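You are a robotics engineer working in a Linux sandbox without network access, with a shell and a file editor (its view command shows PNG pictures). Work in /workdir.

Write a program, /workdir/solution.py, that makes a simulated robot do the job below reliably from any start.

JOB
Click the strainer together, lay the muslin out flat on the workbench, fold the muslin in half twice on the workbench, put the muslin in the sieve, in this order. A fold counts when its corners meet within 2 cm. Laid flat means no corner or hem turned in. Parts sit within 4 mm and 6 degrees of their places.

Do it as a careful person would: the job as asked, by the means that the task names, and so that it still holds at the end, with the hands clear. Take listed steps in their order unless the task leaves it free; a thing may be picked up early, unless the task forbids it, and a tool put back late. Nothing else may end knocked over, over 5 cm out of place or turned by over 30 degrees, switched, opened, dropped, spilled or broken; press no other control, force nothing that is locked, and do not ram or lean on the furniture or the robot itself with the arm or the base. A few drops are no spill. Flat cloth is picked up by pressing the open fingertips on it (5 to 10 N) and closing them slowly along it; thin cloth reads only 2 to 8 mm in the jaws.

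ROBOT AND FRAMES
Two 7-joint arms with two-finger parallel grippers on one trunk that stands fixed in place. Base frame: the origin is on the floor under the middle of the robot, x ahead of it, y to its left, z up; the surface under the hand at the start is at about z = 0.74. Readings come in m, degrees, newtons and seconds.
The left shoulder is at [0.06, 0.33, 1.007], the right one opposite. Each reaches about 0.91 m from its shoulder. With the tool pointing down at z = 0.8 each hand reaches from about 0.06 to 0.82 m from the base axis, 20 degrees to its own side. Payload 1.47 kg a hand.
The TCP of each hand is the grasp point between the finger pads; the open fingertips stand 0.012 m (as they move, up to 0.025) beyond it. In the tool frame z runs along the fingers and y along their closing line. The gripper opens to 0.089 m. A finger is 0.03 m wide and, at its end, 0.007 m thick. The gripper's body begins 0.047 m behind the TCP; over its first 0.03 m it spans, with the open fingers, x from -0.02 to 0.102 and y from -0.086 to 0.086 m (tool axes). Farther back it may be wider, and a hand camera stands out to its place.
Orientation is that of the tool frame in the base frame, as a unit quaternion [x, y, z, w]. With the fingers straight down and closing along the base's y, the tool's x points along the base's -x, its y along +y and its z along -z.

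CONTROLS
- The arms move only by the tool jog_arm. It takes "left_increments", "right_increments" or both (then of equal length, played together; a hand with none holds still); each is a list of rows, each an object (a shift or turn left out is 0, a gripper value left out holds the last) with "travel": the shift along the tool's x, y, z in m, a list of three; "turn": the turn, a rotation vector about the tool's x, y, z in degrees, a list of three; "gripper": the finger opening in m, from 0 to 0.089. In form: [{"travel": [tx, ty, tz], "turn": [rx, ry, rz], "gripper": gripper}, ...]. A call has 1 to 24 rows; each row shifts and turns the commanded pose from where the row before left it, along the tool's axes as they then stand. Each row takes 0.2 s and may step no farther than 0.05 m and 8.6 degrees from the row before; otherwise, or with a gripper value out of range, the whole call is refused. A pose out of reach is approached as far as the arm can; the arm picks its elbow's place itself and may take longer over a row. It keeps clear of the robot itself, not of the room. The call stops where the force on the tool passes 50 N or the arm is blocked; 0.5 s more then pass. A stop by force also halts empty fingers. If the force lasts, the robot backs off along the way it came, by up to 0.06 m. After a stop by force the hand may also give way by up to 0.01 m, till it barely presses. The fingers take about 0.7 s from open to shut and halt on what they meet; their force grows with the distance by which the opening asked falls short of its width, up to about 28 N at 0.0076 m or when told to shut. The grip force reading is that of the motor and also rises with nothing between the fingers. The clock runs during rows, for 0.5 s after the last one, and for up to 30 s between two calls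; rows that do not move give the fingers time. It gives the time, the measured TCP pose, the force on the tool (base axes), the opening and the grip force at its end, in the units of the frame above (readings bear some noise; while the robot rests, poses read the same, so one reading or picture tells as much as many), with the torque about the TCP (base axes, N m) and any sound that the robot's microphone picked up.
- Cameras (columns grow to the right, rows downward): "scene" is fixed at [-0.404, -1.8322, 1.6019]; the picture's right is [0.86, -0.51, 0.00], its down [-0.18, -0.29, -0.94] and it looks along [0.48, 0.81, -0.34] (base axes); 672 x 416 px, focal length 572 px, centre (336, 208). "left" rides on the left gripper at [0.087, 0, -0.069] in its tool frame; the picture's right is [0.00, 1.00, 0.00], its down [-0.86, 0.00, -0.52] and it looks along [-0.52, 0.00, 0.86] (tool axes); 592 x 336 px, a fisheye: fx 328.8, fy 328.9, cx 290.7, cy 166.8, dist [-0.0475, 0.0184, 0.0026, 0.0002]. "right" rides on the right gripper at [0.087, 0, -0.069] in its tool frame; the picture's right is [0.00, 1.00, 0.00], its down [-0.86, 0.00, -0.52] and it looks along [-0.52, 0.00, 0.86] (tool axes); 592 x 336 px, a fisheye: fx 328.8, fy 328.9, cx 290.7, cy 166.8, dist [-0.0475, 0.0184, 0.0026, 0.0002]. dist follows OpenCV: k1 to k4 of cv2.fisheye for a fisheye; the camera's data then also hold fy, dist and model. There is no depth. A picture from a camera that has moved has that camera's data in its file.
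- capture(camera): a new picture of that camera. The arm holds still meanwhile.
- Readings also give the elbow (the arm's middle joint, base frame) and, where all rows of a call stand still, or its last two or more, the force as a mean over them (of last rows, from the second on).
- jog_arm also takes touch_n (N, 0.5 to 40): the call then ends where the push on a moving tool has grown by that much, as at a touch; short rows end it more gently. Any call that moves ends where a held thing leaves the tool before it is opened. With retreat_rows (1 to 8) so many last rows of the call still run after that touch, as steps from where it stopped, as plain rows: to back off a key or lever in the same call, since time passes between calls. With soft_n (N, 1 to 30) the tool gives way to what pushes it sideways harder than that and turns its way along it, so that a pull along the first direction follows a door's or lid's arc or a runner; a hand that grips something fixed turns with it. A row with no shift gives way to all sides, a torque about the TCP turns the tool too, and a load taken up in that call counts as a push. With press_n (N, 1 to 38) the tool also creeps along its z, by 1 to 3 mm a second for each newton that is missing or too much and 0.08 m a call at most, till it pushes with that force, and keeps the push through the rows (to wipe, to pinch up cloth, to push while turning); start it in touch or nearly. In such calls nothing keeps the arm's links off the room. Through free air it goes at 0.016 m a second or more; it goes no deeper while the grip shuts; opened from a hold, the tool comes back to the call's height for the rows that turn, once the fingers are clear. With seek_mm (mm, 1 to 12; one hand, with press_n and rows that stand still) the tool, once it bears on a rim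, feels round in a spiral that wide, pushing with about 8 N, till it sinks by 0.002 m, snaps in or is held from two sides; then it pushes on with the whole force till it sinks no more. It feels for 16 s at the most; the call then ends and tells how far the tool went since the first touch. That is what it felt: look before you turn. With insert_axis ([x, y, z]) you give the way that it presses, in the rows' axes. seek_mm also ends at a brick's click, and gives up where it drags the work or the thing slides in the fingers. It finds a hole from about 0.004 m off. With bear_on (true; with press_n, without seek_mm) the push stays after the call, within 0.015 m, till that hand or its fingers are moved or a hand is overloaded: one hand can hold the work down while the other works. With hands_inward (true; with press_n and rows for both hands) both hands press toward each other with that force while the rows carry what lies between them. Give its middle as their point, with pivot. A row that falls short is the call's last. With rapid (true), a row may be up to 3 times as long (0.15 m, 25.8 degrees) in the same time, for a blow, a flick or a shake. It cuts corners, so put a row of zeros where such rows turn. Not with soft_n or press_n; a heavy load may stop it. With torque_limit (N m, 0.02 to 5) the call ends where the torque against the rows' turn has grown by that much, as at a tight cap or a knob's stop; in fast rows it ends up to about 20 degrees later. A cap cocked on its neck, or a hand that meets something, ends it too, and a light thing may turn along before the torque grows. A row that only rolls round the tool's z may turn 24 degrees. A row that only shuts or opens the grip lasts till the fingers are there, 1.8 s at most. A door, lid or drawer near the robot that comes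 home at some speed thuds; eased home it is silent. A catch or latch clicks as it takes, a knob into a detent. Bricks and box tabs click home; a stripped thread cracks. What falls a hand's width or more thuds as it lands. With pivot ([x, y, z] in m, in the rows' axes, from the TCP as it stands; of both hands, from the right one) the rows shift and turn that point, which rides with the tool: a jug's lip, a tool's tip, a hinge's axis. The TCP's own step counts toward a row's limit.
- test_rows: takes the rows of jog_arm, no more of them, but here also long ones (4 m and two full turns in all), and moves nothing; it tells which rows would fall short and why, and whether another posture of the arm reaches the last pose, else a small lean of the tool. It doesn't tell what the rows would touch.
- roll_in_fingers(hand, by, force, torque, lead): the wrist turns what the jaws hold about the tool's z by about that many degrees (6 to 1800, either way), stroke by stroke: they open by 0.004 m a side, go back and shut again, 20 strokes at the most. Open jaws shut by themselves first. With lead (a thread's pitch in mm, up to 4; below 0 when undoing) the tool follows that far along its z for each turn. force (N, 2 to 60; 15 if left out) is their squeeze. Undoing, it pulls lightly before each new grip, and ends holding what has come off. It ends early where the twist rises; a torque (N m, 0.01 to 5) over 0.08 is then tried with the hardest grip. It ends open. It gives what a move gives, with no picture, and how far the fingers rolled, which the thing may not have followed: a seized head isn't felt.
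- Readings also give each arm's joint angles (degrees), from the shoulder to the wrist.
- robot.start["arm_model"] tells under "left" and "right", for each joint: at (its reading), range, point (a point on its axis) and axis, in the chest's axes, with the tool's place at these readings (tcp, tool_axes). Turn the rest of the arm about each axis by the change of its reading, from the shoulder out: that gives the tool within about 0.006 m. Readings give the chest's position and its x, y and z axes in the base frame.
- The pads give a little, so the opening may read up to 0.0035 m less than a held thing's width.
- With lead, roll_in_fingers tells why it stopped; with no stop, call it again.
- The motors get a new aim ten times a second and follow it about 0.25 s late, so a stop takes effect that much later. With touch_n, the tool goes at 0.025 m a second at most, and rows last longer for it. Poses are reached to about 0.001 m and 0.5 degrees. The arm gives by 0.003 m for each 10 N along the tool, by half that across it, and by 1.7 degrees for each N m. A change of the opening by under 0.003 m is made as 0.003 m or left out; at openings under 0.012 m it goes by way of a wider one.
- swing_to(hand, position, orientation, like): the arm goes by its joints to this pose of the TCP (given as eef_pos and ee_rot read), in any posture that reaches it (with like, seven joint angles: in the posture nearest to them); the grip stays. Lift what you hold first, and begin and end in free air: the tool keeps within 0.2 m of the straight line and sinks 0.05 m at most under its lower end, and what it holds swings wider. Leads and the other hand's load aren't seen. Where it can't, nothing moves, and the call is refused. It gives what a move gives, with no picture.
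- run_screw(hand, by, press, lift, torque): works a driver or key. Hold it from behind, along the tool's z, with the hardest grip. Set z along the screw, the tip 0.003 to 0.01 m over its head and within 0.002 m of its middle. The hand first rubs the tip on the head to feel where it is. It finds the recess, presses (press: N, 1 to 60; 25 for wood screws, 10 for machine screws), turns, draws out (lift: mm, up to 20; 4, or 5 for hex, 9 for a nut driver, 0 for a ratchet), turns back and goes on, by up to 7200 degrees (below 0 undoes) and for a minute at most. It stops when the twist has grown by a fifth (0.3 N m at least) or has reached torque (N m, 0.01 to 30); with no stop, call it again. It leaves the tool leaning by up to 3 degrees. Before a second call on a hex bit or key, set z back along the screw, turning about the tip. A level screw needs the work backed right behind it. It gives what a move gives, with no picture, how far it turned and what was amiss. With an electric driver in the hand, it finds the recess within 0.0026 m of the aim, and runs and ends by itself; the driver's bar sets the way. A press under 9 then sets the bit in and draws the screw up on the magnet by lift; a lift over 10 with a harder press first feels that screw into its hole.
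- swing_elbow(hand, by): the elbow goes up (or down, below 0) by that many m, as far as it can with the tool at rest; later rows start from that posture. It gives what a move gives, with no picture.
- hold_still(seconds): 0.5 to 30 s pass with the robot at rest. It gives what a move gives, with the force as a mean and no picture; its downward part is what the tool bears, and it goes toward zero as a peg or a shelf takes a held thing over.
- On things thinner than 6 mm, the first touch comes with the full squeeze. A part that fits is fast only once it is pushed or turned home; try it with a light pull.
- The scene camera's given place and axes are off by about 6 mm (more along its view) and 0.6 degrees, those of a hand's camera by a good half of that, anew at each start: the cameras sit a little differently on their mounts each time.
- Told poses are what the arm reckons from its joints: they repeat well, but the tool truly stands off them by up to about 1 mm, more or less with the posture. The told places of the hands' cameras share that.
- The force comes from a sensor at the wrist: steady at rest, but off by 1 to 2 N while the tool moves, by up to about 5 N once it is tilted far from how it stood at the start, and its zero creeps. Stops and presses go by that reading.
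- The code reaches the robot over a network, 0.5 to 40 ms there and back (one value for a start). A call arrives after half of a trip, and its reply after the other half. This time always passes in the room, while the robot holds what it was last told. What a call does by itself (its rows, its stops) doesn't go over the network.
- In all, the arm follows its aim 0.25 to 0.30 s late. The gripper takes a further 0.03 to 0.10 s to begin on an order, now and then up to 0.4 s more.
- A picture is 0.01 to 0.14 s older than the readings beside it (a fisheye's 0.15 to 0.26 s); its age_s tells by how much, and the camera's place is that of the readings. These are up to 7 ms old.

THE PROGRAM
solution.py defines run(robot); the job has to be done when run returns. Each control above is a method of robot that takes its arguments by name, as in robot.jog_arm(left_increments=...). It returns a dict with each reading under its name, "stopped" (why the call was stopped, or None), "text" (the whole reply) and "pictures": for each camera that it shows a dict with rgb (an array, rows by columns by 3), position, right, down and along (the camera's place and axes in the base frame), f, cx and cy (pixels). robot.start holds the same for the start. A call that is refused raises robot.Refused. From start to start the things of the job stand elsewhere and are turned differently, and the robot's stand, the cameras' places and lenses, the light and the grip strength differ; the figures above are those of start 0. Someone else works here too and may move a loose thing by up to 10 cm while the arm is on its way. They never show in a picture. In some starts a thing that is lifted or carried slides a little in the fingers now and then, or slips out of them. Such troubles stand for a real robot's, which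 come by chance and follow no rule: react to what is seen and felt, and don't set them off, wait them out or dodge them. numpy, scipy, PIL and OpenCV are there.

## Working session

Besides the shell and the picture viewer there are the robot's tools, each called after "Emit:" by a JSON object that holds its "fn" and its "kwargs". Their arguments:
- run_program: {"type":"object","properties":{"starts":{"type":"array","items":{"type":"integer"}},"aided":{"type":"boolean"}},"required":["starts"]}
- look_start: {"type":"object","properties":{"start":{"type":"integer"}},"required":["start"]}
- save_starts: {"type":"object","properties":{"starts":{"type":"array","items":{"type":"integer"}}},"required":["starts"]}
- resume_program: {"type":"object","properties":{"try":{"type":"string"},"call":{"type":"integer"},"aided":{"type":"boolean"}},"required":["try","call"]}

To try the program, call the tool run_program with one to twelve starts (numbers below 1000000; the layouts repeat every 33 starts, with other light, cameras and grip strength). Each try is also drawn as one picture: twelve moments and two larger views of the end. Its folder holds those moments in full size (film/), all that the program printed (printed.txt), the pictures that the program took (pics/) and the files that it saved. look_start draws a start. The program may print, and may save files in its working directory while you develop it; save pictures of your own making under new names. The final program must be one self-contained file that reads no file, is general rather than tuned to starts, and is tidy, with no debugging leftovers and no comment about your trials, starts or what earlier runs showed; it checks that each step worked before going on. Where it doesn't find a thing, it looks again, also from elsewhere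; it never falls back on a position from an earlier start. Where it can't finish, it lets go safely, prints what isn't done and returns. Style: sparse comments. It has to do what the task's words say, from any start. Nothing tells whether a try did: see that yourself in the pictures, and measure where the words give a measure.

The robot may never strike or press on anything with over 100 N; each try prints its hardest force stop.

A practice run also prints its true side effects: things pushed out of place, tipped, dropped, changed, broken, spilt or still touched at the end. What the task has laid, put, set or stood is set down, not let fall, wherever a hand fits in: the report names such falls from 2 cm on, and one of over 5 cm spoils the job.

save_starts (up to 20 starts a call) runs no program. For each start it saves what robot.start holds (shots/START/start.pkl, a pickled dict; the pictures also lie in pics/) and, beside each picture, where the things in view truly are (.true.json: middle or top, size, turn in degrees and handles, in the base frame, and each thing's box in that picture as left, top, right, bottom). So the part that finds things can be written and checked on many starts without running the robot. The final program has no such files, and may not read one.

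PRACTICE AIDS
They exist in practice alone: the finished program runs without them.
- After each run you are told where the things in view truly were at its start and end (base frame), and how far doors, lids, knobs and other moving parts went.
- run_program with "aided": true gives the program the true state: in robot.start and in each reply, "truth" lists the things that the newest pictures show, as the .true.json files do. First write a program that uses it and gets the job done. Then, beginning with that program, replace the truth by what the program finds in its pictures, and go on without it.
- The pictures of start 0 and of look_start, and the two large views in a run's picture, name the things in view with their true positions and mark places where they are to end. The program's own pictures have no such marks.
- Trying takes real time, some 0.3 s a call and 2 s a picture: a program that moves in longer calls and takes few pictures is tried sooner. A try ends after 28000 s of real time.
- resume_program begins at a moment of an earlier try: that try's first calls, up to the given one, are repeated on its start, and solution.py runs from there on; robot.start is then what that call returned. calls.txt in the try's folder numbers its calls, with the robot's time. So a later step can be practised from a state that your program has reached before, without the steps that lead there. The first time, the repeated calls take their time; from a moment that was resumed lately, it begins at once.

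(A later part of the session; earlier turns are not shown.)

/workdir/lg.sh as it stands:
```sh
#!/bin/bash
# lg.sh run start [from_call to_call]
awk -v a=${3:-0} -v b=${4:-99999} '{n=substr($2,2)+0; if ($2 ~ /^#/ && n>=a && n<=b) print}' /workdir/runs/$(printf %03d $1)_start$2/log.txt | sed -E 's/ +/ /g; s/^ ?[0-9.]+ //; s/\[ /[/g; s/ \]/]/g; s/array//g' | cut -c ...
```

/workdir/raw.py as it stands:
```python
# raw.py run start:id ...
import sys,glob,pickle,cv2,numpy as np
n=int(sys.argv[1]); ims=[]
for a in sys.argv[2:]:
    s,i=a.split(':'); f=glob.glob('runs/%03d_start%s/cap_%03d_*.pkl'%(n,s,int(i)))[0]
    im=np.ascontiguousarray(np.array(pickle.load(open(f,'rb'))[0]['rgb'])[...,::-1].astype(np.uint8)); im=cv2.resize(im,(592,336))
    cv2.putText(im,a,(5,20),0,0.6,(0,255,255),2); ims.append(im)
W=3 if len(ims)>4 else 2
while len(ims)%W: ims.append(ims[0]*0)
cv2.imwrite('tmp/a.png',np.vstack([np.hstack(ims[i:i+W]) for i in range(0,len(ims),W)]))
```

View /workdir/tmp/a.png

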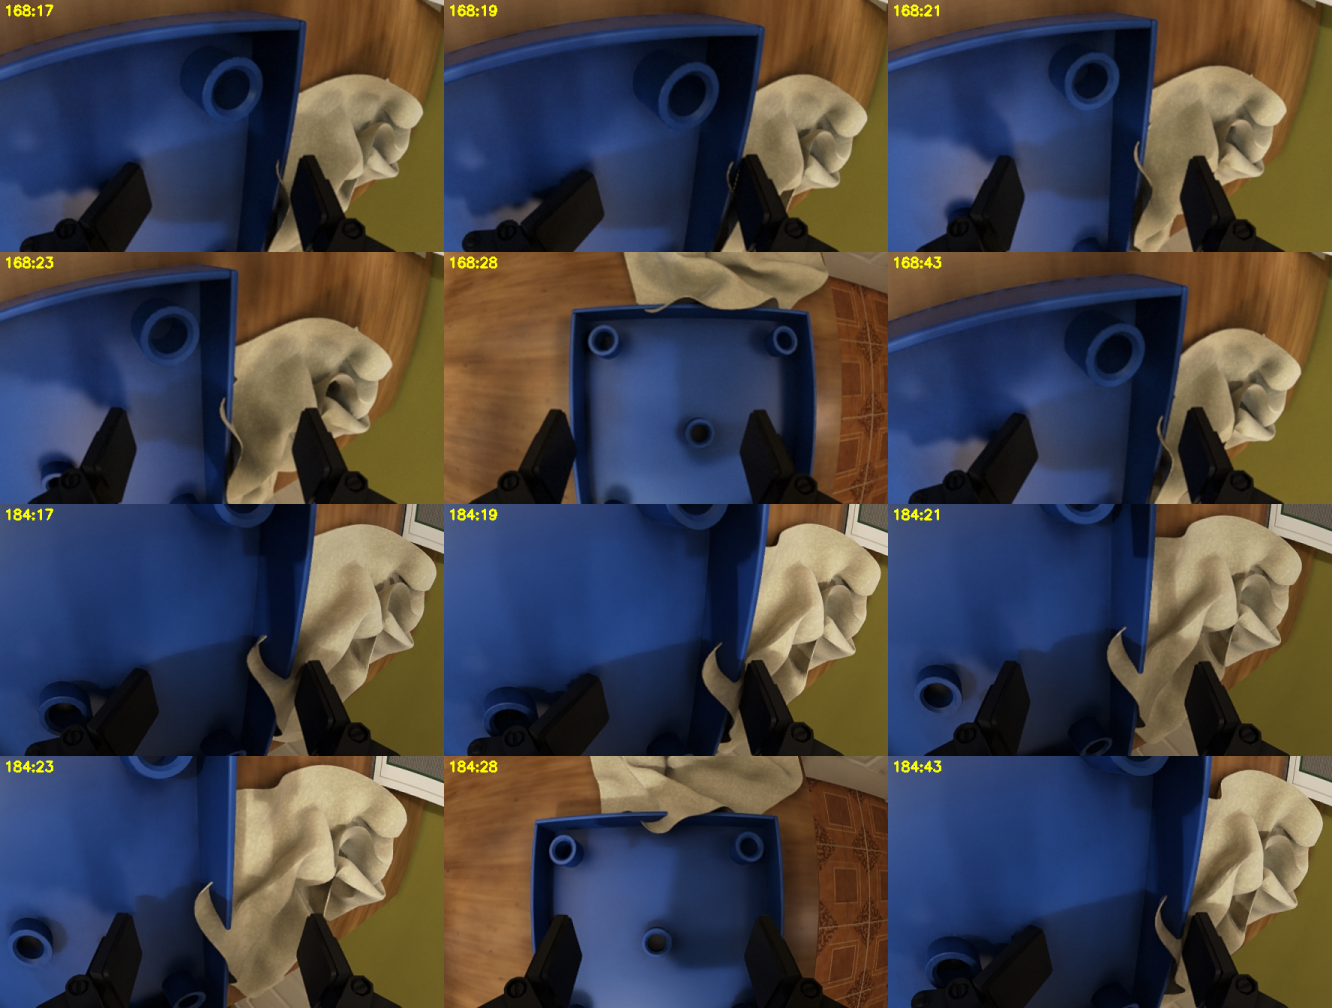

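```bash
cd /workdir && ls && cat build.sh && wc -l src/* && cat x9.py && cat v9.sh
```

```text
build.sh
cl.sh
data.py
e1.py
e2.py
e3.py
ed.py
f1.py
f2.py
feat.py
fs.py
lay.py
lg.sh
lib0.py
lib1.py
mkstate.py
mont.py
pics
raw.py
rel.py
runs
sc.py
shots
show.py
sn.py
solution.py
src
start0
state.py
t1.py
t10.py
t11.py
t12.py
t13.py
t14.py
t15.py
t16.py
t17.py
t18.py
t19.py
t2.py
t20.py
t21.py
t22.py
t23.py
t24.py
t25.py
t26.py
t27.py
t28.py
t29.py
t3.py
t30.py
t31.py
t4.py
t5.py
t6.py
t7.py
t8.py
t9.py
tmp
tr.py
truth.py
v8.sh
v9.sh
vt.py
x1.py
x2.py
x3.py
x4.py
x5.py
x6.py
x7.py
x8.py
x9.py
xb.sh
#!/bin/bash
cd /workdir
if [ "$1" = final ]; then cat src/[a-y]_*.py | grep -v '  #D$' > solution.py; else cat src/[a-y]_*.py "$@" src/z_dev.py > solution.py; fi
python3 -c "import solution" && wc -l solution.py
  149 src/a_base.py
  219 src/b_view.py
  214 src/c_find.py
  237 src/d_arm.py
  141 src/e_bench.py
  473 src/f_build.py
  426 src/g_cloth.py
   18 src/y_run.py
   50 src/z_dev.py
 1927 total
def run(robot):
    rig = Rig(robot); bench = Bench(rig); arm = rig.right
    for a in rig.right, rig.left: attempt(rig, a.unwind, 2)
    bench.find_basin(arm, np.array([0.46, -0.27]))
    bench.heap = GRID[..., 0] > bench.basin.p[0] + 0.13
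    for _ in range(2):
        if (point := bench.draped()) is None: break
        yaw = wrap(bench.basin.yaw, 90)
        frame = Body(BASIN, bench.basin.p, spin(yaw))
        y = np.clip((point - frame.p) @ frame.R[:, 1], -0.05, 0.05)
        way = [fingers_at(frame.place([x, y, z]), ori(yaw - 90, 0, -30), 0.085)
               for x, z in ((0.085, 0.08), (0.085, 0.013), (0.108, 0.013), (0.108, 0.040), (0.122, 0.042), (0.122, 0.10))]
        arm.travel(way[0])
        for pose in way[1:5]:
            print(arm.move(pose, step=0.004, touch_n=8)); snap('right')
        arm.move(way[5])
        arm.look(look_pose(point, 0.19, 180, -10)); snap('right')
        bench.find_basin(arm, bench.basin.p)
    print(bench.draped(), cloth('end'))
    drag(arm, bench.basin, Body(BASIN, (0.465, 0, BENCH), np.eye(3))); arm.look(look_pose((0.68, -0.27, BENCH), 0.36, 180, -10)); snap('right')
#!/bin/bash
n=$((10#$(ls runs | tail -1 | cut -c1-3))); a=""
for d in runs/$(printf %03d $n)_*; do s=${d##*start}; a="$a $(./lg.sh $n $s | awk -v s=$s '/CLOTH snap/{print s ":" substr($1,2)}' | head -${N:-6})"; done
python3 raw.py $n $a
```

```bash
cd /workdir && cat src/f_build.py
```

```text
# ---------------------------------------------------------------- the strainer

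Move = namedtuple('Move', 'pick place goal socket')


def carried(pose, body, goal):
    """Where the hand is once the body that it holds has come to the goal."""
    T = goal.R @ body.R.T
    return Pose(goal.p + T @ (pose.p - body.p), T @ pose.R, pose.opening)


def riding(body, start, end):
    """Where the held body is once the hand has gone from start to end."""
    T = end.R @ start.R.T
    return Body(body.kind, end.p + T @ (body.p - start.p), T @ body.R)


def holds(part, heights, width, depth, normal, yaws, pitches, slack=0.016):
    """Hand poses about points on the part's axis, with the fingertips so deep beyond them."""
    for height, yaw, pitch in lattice(heights, yaws, pitches):
        R = ori(yaw, pitch)
        sine, cosine = R[:, 0] @ normal, -R[:, 2] @ normal
        if cosine > (0.5 if normal is UP else 0.85):
            x = -0.012 * sine
            z = tip(width) - (depth - (0.015 - abs(x)) * abs(sine)) / cosine
            yield Pose(part.place([0, 0, height]) - R @ [x, 0, z], R, min(width + slack, OPEN))


def grasps(part):
    """Holds that are exact enough to put the part into its socket."""
    if part.tilt < 10:
        turns = range(0, 360, 15), (0, 12, 24, -12)
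    else:
        turns = heading(part.axis) + np.array([0, 180]), (-24, -18, -10, 0, 15, 30, 45, 52, 58, 64)
    if part.kind is LEG:
        shape = ([0.052], 0.022, 0.018, part.axis) if part.tilt < 45 else ([0.048], 0.022, 0.0085, UP)
    else:
        shape = ([0.027], 0.015, 0.008, part.axis) if part.tilt < 70 else ([0.0125], 0.030, 0.009, UP)
    return list(holds(part, *shape, *turns))


def rough_grasps(part):
    """Holds that only serve to get a fallen part out of a tight place."""
    across, pitches = heading(part.axis) + np.array([0, 180]), (-18, -10, 0, 15, 30)
    if part.kind is PLUG:
        return list(holds(part, [0.016], 0.034, 0.007, UP, across[0] + np.arange(0, 360, 30), pitches, 0.010))
    return [*holds(part, (0.020, 0.034, 0.048, 0.060, 0.072), 0.022, 0.005, UP, across, pitches, 0.009),
            *holds(part, [0.041], 0.082, 0.005, UP, across + 90, pitches)]


class Assembly:
    """The right hand brings the basin to the middle and watches it; the left one clicks the parts into it."""

    def __init__(self, rig, bench):
        self.rig, self.bench, self.arm = rig, bench, rig.left
        self.reference = None

    def run(self):
        bench = self.bench
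        for step in self.free_basin, self.fetch_basin:
            attempt(self.rig, step, 4, lambda: bench.find_basin(self.rig.right, bench.basin.p))
        attempt(self.rig, lambda: self.locate_basin(calibrate=True), 3)
        for _ in range(16):
            if len(bench.filled) < len(SOCKETS):
                attempt(self.rig, self.next_part, 6, self.look_again)
        if len(bench.filled) < len(SOCKETS):
            raise Failed('not all parts are in')
        attempt(self.rig, self.locate_basin, 3)
        attempt(self.rig, self.mount_tray, 6, self.look_again)

    def look_again(self):
        bench = self.bench
        for shift in np.roll((0, -0.14, 0.15), bench.searches):
            views = bench.survey(shift) + [self.rig.right.look()]
            views += [self.arm.look(look_pose(xyz(bench.basin.p, BENCH), 0.40, yaw, -10)) for yaw in (70, 180)]
            trays = [find_square(TRAY, views, foot, 'xyzuvw') for foot in (BOARD, BENCH + 0.045, BENCH + 0.08)]
            bench.tray = max(filter(None, trays), key=lambda tray: tray.match, default=bench.tray)
            if norm(bench.tray.p - bench.basin.p) > 0.2:
                bench.basin = find_square(BASIN, views[-3:], BENCH, 'xyw') or bench.basin
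            bench.take_stock(views)
            if len(bench.parts) + len(bench.filled) == len(SOCKETS) and any(trays):
                break
            bench.searches += 1
        if norm(bench.tray.p - bench.basin.p) > 0.2:
            self.locate_basin()

    def locate_basin(self, calibrate=False):
        """Measures the basin from above and notes how the watching camera sees it there."""
        bench = self.bench
        before = self.rig.right.look(look_pose(bench.basin.p, 0.47, 270, -40))
        near = (find_square(BASIN, [before], BENCH, 'xyw') or bench.basin).p
        basin = not calibrate and find_square(BASIN, self.arm.look_round(near, 0.20, (-85, 85)), BENCH, 'xyw')
        if basin:
            bench.basin = basin
        else:
            bench.find_basin(self.arm, near)
        self.reference = bench.basin, before
        check(bench.basin)  #D
        if norm(self.watched_basin().p - bench.basin.p) > 0.002:
            raise Failed('the basin does not stand still')

    def watched_basin(self):
        return follow(*self.reference, self.rig.right.look(), [self.bench.tray]) or self.bench.basin

    def room_for_basin(self):
        """How far toward the left hand the basin can slide."""
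        bench = self.bench
        bench.map_obstacles(but=bench.basin)
        ahead = lattice(np.linspace(-0.115, 0.115, 24), [0.120, 0.130], [0.004])
        goal = np.array([bench.front + 0.135, min(bench.basin.p[1], 0.03), BENCH])
        while bench.overlap(ahead + goal)[-1] < 0 and goal[1] < 0.03:
            goal[1] += 0.005
        return Body(BASIN, goal, np.eye(3))

    def clear_of_parts(self):
        """The place near the basin's own where it is farthest from the parts that lie about."""
        bench = self.bench
        bench.map_obstacles(but=bench.basin)
        foot = lattice(*[np.linspace(-0.11, 0.11, 23)] * 2, [0.004])
        spots = [p for p in bench.basin.p + lattice([0, 0.05], [-0.06, 0, 0.06], [0]) if bench.overlap(foot + p)[0] < 0]
        best = max(spots, key=lambda p: min(np.abs(p - part.centre).max() for part in bench.parts), default=bench.basin.p)
        return Body(BASIN, best, np.eye(3))

    def free_basin(self):
        """Lifts the muslin off the basin's wall where it hangs over that."""
        bench, arm = self.bench, self.rig.right
        for height in 0.045, 0.06, 0.08:
            if (point := bench.draped()) is None:
                return
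            away = heading(point - bench.basin.p)
            away -= wrap(away - bench.basin.yaw, 90)
            hold = Pose(xyz(point + toward(away) * 0.030, BENCH + 0.005 + tip(0)), ori(180 + wrap(away, 180)))
            arm.travel(raised(hold, 0.06)._replace(opening=0.06))
            arm.move(raised(hold, -0.003), step=0.005, touch_n=4)
            arm.move(*[arm.pose._replace(opening=opening) for opening in np.r_[np.linspace(0.06, 0, 8), 0, 0]])
            snap('right')  #D
            aside = Pose(hold.p + toward(away) * 0.03, hold.R)
            arm.move(raised(hold, height), raised(aside, height), raised(aside, 0.005), step=0.01)
            snap('right')  #D
            arm.grip(0.04)
            arm.move(raised(aside, 0.08))
            bench.find_basin(arm, bench.basin.p)

    def fetch_basin(self, goal=None):
        goal = goal or self.room_for_basin()
        park(self.arm)
        drag(self.rig.right, self.bench.basin, goal)
        self.bench.basin = goal

    def cost(self, pose):
        lean, yaw = lean_and_yaw(pose.R)
        wrist = pose.p - pose.R[:, 2] * WRIST
        if norm(lean) > 74 or wrist[0] < 0.14 or wrist[1] < self.bench.basin.p[1] - 0.15:
            return np.inf
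        strain = max(0, abs(wrap(yaw - self.arm.outward(pose.p))) - 110)
        return self.bench.tightness(pose) + 0.3 * norm(lean) + 0.012 * lean @ lean + 0.3 * strain

    def usable(self, poses):
        """The poses that the hand can take, with their costs, the easiest first."""
        rated = [(cost + max(0, 10 - self.arm.posture(pose)[5]), pose) for pose in poses
                 if (cost := self.cost(pose)) < np.inf and self.arm.reaches(pose, raised(pose, 0.08))]
        return sorted(rated, key=lambda pair: pair[0])

    def plan(self, part, picks, goals):
        """The easiest way within reach to bring the part to one of the goals, given as (cost, body, socket)."""
        options = []
        for cost, pick in picks[:60]:
            for extra, goal, socket in goals:
                place = carried(pick, part, goal)
                twist = np.diff([wrap(lean_and_yaw(pose.R)[1] - self.arm.outward(pose.p)) for pose in (pick, place)])[0]
                options.append((cost + extra + self.cost(place) + 0.08 * abs(twist), Move(pick, place, goal, socket)))
        options.sort(key=lambda pair: pair[0])
        return next((m for cost, m in options if cost < np.inf and self.arm.reaches(m.place, raised(m.place, 0.08))), None)

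    def plan_direct(self, part):
        places = self.bench.basin.place(SOCKETS)
        sockets = [0] if part.kind is PLUG else [i for i in (1, 3, 2, 4) if i not in self.bench.filled]
        upright = turn(swing(part.axis, UP)) @ part.R
        picks = self.usable(grasps(part)) if part.tilt < 100 else []
        for choice in [[i] for i in sockets] if part.tilt < 10 else [sockets]:
            goals = [(0, Body(part.kind, places[i], spin(a) @ upright), i) for i in choice for a in range(0, 360, 15)]
            if move := self.plan(part, picks, goals):
                return move
        return None

    def plan_by_way(self, part):
        """Puts the part down again, where and how it can then go straight in if that is possible."""
        tilt = max(t for t in part.kind.rests if t <= 90)
        spots = self.bench.free_spots(part.centre, 0.6 * part.kind.length)
        picks = self.usable(grasps(part))
        for spot in spots[:30:2] if picks else ():
            goals = [laid(part, spot, tilt, direction) for direction in range(0, 360, 30)]
            goals = [(self.usable([onward.pick])[0][0], goal, None) for goal in goals if (onward := self.plan_direct(goal))]
            if move := self.plan(part, picks, goals):
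                return move
        tilt = min(part.kind.rests, key=lambda rest: abs(rest - part.tilt))
        spots = sorted((p for p in spots if norm(p - part.centre) > 0.05), key=lambda p: abs(norm(p - self.arm.shoulder) - 0.6))
        goals = [laid(part, spot, tilt, direction) for spot in spots[:3] for direction in range(0, 360, 45)]
        goals = [(-10 * len(self.usable(grasps(goal))), goal, None) for goal in goals]
        return self.plan(part, picks or self.usable(rough_grasps(part)), goals)

    def plan_part(self, part, planners):
        self.bench.map_obstacles(but=part)
        return next(filter(None, (planner(part) for planner in planners)), None)

    def choose_part(self):
        bench = self.bench
        queue = sorted(bench.parts, key=lambda part: (part.tilt > 10, part.kind is LEG, norm(part.p - bench.basin.p)))
        planners = self.plan_direct, self.plan_by_way
        return next((part for planner in planners for part in queue if self.plan_part(part, [planner])), None)

    def next_part(self):
        bench, arm = self.bench, self.arm
        if self.room_for_basin().p[1] > bench.basin.p[1] + 0.04:
            self.fetch_basin()
            self.locate_basin()
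        guess = self.choose_part()
        if guess is None and any(0.11 < np.abs(part.centre - bench.basin.p).max() < 0.2 for part in bench.parts):
            self.fetch_basin(self.clear_of_parts())
            self.locate_basin()
            guess = self.choose_part()
        if guess is None:
            raise Failed('no further part is seen within reach')
        arm.loosen()
        part = refit_part(guess, arm.look_round(guess.centre, 0.15, (-80, 80)), [bench.tray], bench.supports(guess))
        if part is None:
            raise Failed(f'the {guess.kind.name} is not where it was seen')
        check(part)  #D
        bench.parts[bench.parts.index(guess)] = part
        gaps = norm((bench.basin.place(SOCKETS) - part.p)[:, :2])
        if gaps.min() < 0.004 and part.tilt < 10 and (part.kind is LEG) == (gaps.argmin() > 0):
            bench.parts.remove(part)
            self.push_on(xyz(part.p, BENCH + SOCKETS[0, 2] + part.kind.length))
            return bench.filled.add(gaps.argmin())
        move = self.plan_part(part, [self.plan_direct, self.plan_by_way])
        if move is None:
            raise Failed(f'the {part.kind.name} cannot be gripped')
        log('plan', part.kind.name, move.socket, [(pose.p, round(norm(lean_and_yaw(pose.R)[0])), round(lean_and_yaw(pose.R)[1]), self.bench.tightness(pose)) for pose in move[:2]])  #D
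        move = self.pick(part, move, [bench.tray])
        bench.parts.remove(part)
        if move.socket is None:
            self.set_down(part, move)
            bench.parts.append(move.goal)
        else:
            self.insert(part, move)

    def pick(self, body, move, blockers):
        """Grips the body; gives the move as it is with the hold that was got."""
        arm, pose = self.arm, move.pick
        if norm(lean_and_yaw(pose.R)[0]) > 35 and arm.reaches(raised(pose, 0.16)):
            arm.unwind()
            with suppress(Failed):
                arm.swing_to(raised(pose, 0.16))
        arm.travel(raised(pose, 0.07)._replace(opening=OPEN))
        seen = fit(body, [arm.look()], 'xy', (12, 5, 2.5), blockers)
        log('before pick', (seen.p - body.p) * 1000, seen.match)  #D
        if seen.match < 0.22 or norm(seen.p - body.p) > 0.006:
            raise Failed(f'the {body.kind.name} has moved')
        arm.grip(pose.opening)
        if arm.move(raised(pose, 0.05), pose, step=0.005, touch_n=6) and arm.p[2] > pose.p[2] + 0.005:
            arm.move(raised(pose, 0.07))
            raise Failed(f'the fingers met something over the {body.kind.name}')
        arm.grip(0)
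        log('picked', arm.opening)  #D
        if not arm.holding:
            raise Failed(f'the {body.kind.name} is not in the fingers')
        pose = raised(pose, arm.p[2] - pose.p[2])
        return move._replace(pick=pose, place=carried(pose, body, move.goal))

    def carry(self, body, move, above):
        """Carries the body gently: low, round tall things, and away from where it would be lost if it fell."""
        bench, arm = self.bench, self.arm
        load = body.kind.points if body.kind is not TRAY else lattice(*[np.linspace(-0.112, 0.112, 12)] * 2, [0])
        load = np.r_[(body.place(load) - move.pick.p) @ move.pick.R, hand_points(0.02)]
        straight = arm.between(move.pick, move.place._replace(opening=None), 0.012)
        sideways = np.cross(UP, move.place.p - move.pick.p)
        sideways /= max(norm(sideways), 0.25)
        phase = np.linspace(0, np.pi, len(straight))
        ways = []
        for bow, skew in lattice(np.linspace(-0.15, 0.15, 11), np.linspace(-0.06, 0.06, 5)):
            aside = bow * np.sin(phase) + skew * np.sin(2 * phase)
            path = [pose._replace(p=pose.p + sideways * by) for pose, by in zip(straight, aside)]
            lift = np.array([max(bench.overlap(load @ pose.R.T + pose.p)[2] + 0.020, 0.015) for pose in path])
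            places = np.array([pose.p for pose in path])
            risk = np.interp(places[:, 0] - bench.front, [0, 0.04, 0.16], [57, 6, 1])
            if body.kind is not TRAY:
                risk += np.interp(np.abs((places - bench.tray.p) @ bench.tray.R)[:, :2].max(1), [0.11, 0.16], [12, 0])
            lift[0], lift[-1] = max(lift[0], arm.p[2] - move.pick.p[2]), max(lift[-1], above)
            lift = ndimage.maximum_filter1d(lift, 5, mode='nearest')
            ways.append((((lift + 0.01) * risk)[1:] @ norm(np.diff(places, axis=0)), list(map(raised, path, lift))))
        ways.sort(key=lambda way: way[0])
        path = next((path for _, path in ways if arm.reaches(*path[2:-2:2])), ways[0][1])
        log('carry', [(pose.p * 1000).round().astype(int).tolist() for pose in path[::4]])  #D
        try:
            arm.move(*path, raised(straight[-1], above), step=0.018)
        except Short:
            arm.unwind()
            arm.travel(raised(straight[-1], above))
        if not arm.holding:
            raise Failed(f'the {body.kind.name} slipped out')

    def release(self, pose):
        self.arm.grip(pose.opening)
        self.arm.move(raised(self.arm.pose, 0.075), step=0.025)

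    def set_down(self, body, move):
        self.carry(body, move, 0.020)
        self.arm.move(raised(move.place, -0.004)._replace(opening=None), step=0.002, touch_n=3)
        self.release(move.place)

    def set_aside(self, move):
        """Takes the part away from its socket and stands it on the bench."""
        self.arm.move(raised(move.place, 0.052)._replace(opening=None), step=0.01)
        for spot in self.bench.free_spots(np.array([0.58, 0.3, BENCH]), 0.035):
            goals = [(0, Body(move.goal.kind, xyz(spot, BENCH), spin(a) @ move.goal.R), None) for a in range(0, 360, 30)]
            if aside := self.plan(move.goal, [(0, move.place)], goals):
                return self.set_down(move.goal, aside)

    def bring(self, body, move, above):
        """Carries the body over its place on the basin, and follows the basin if that has shifted."""
        bench = self.bench
        for _ in range(3):
            self.carry(body, move, above)
            if body.kind is TRAY:
                bench.tray = riding(body, move.pick, self.arm.pose)
            basin = self.watched_basin()
            check(basin, 'watched at hover'), check(riding(body, move.pick, self.arm.pose), 'in hand')  #D
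            place = carried(move.place, bench.basin, basin)
            body, move = move.goal, Move(move.place, place, riding(move.goal, move.place, place), move.socket)
            bench.basin = basin
            bench.map_obstacles(but=bench.tray if body.kind is TRAY else None)
            if norm(move.place.p - move.pick.p) < 0.008:
                break
            above += 0.012
        return move

    def insert(self, part, move):
        arm, rig = self.arm, self.rig
        move = self.bring(part, move, 0.052)
        seat = move.place._replace(opening=None)
        rig.snapped = False
        arm.move(raised(seat, 0.042 if part.kind is LEG else 0.026), step=0.01)
        arm.move(seat, step=0.004, touch_n=4)
        log('first stop', (arm.p - seat.p) * 1000)  #D
        for force, options in (9, {}), (18, {}), (18, {'seek_mm': 6}):
            if not rig.snapped:
                arm.press(force, 8, **options)
        log('pressed', (arm.p - seat.p) * 1000, rig.snapped)  #D
        if arm.p[2] > seat.p[2] + 0.004 and not rig.snapped:
            self.set_aside(move)
            raise Failed(f'the {part.kind.name} did not go in')
        self.release(move.place)
        if not rig.snapped:
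            self.push_on(self.watched_basin().place(SOCKETS[move.socket]) + UP * part.kind.length)
        if not rig.snapped:
            raise Failed(f'the {part.kind.name} did not click')
        self.bench.filled.add(move.socket)

    def push_on(self, point):
        """Pushes a part home with the shut fingers and checks that its top is then at this point."""
        arm = self.arm
        pose = arm.leaned(point, ori(self.bench.basin.yaw + 90), tip(0), 0.06)
        arm.travel(raised(pose, 0.04)._replace(opening=0))
        if touched := arm.move(raised(pose, -0.006), step=0.004, touch_n=4):
            arm.press(22, 8)
        proud = arm.p[2] - pose.p[2]
        log('push_on', touched, round(proud, 4), self.rig.snapped)  #D
        arm.move(raised(arm.pose, 0.055), step=0.015)
        if not touched or abs(proud) > 0.004:
            raise Failed('a part is not home')

    def mount_tray(self):
        """The tray slips over the pegs of the legs; it is on when it stands square over the basin at its height."""
        bench, arm = self.bench, self.arm
        for _ in range(3):
            arm.loosen()
            views = arm.look_round(bench.tray.p, 0.24, (-85, 85))
            tray = bench.tray = find_square(TRAY, views, bench.tray.p[2], 'xyzuvw') or bench.tray
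            bench.basin = self.watched_basin()
            seat = Body(TRAY, bench.basin.p + UP * TRAY_SEAT, spin(tray.yaw - wrap(tray.yaw - bench.basin.yaw, 90)))
            check(tray), check(bench.basin)  #D
            if tray.match and norm(tray.place(SOCKETS) - seat.place(SOCKETS)).max() < 0.008:
                return self.push_on(seat.p + UP * MESH)
            self.put_tray_on(tray)
        raise Failed('the tray is not on the legs')

    def put_tray_on(self, tray):
        bench, arm = self.bench, self.arm
        bench.map_obstacles(but=tray)
        picks = [Pose(tray.place(toward(a) * 0.11 + UP * 0.048), tray.R @ ori(a + flip, pitch), 0.03)
                 for a in range(0, 360, 90) for flip in (90, -90) for pitch in (0, 15)]
        goals = [(0, Body(TRAY, bench.basin.p + UP * TRAY_SEAT, spin(a) @ bench.basin.R), None) for a in range(0, 360, 90)]
        move = self.plan(tray, self.usable(picks), goals)
        if move is None:
            raise Failed('the tray cannot be gripped')
        move = self.bring(tray, self.pick(tray, move, []), 0.026)
        held = riding(move.goal, move.place, arm.pose)
        seen = fit(held, [arm.look(), self.rig.right.look()], reaches=(14, 7, 3, 2))
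        check(seen, 'seen in hand')  #D
        if seen.match > 0.5 and norm(seen.place(SOCKETS) - held.place(SOCKETS)).max() > 0.004:
            held = seen
        seat = carried(arm.pose, held, move.goal)
        arm.move(raised(seat, 0.020), step=0.004)
        arm.move(seat, step=0.003, touch_n=5)
        log('tray stop', (arm.p - seat.p) * 1000)  #D
        self.release(move.place)
        bench.tray = move.goal


def laid(part, spot, tilt, direction):
    """The part resting on the bench at this spot, turned no more than that takes."""
    goal = resting(part.kind, spot, tilt, direction, BENCH + 0.001)
    level = turn(np.cross(UP, toward(heading(part.axis))) * (tilt - part.tilt))
    return Body(part.kind, goal.p, spin(direction - heading(part.axis)) @ level @ part.R)


def park(arm):
    arm.travel(Pose(np.array([0.36, arm.shoulder[1] * 1.3, BENCH + 0.26]), ori(180), OPEN))


def drag(arm, body, goal):
    """Slides the basin, or the tray with all that is under it, over the bench by its right wall."""
    yaw = wrap(body.yaw, 90)
    body = Body(body.kind, body.p, spin(yaw))
    wall = body.kind.points[-1] * [0, -1, 1] + [0, 0.002, 0.008]
    for pitch in (0, 15, -15):
        hold = Pose(body.place(wall), ori(180 + yaw, pitch), 0.036)
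        if arm.reaches(hold, carried(hold, body, goal)):
            break
    arm.travel(raised(hold, 0.09)._replace(opening=OPEN))
    seen = fit(body, [arm.look()], 'xy', (12, 5, 2.5))
    log('before drag', (seen.p - body.p) * 1000, seen.match)  #D
    if seen.match < 0.25 or norm(seen.p - body.p) > 0.008:
        raise Failed(f'the {body.kind.name} has moved')
    arm.move(raised(hold, 0.026))
    if arm.move(hold, step=0.005, touch_n=6):
        raise Failed(f'the fingers met the {body.kind.name}')
    arm.grip(0)
    if not arm.holding or arm.opening > 0.009:
        raise Failed(f'the wall of the {body.kind.name} is not in the fingers')
    arm.move(carried(hold, body, goal)._replace(opening=None), step=0.015)
    arm.grip(hold.opening)
    arm.move(raised(arm.pose, 0.08))


def let_go(rig):
    """Sets down whatever the hands hold, and lifts them clear."""
    for arm in rig.left, rig.right:
        if arm.holding:
            with suppress(Short):
                arm.move(raised(arm.pose, BENCH + 0.027 - arm.p[2]), step=0.005, touch_n=3)
        if arm.p[2] < BENCH + 0.19:
            arm.grip(min(OPEN, arm.opening + 0.014))
            try:
                arm.move(raised(arm.pose, 0.08), step=0.02)
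            except Short:
                arm.unwind()


def attempt(rig, step, times, recover=None):
    """Does the step; after a failure it lets go, recovers and tries again."""
    for turn_number in range(times):
        try:
            if turn_number:
                let_go(rig)
                recover and recover()
            return step()
        except Failed as trouble:
            if turn_number == times - 1:
                raise
            print(f'trying again: {trouble}')
```

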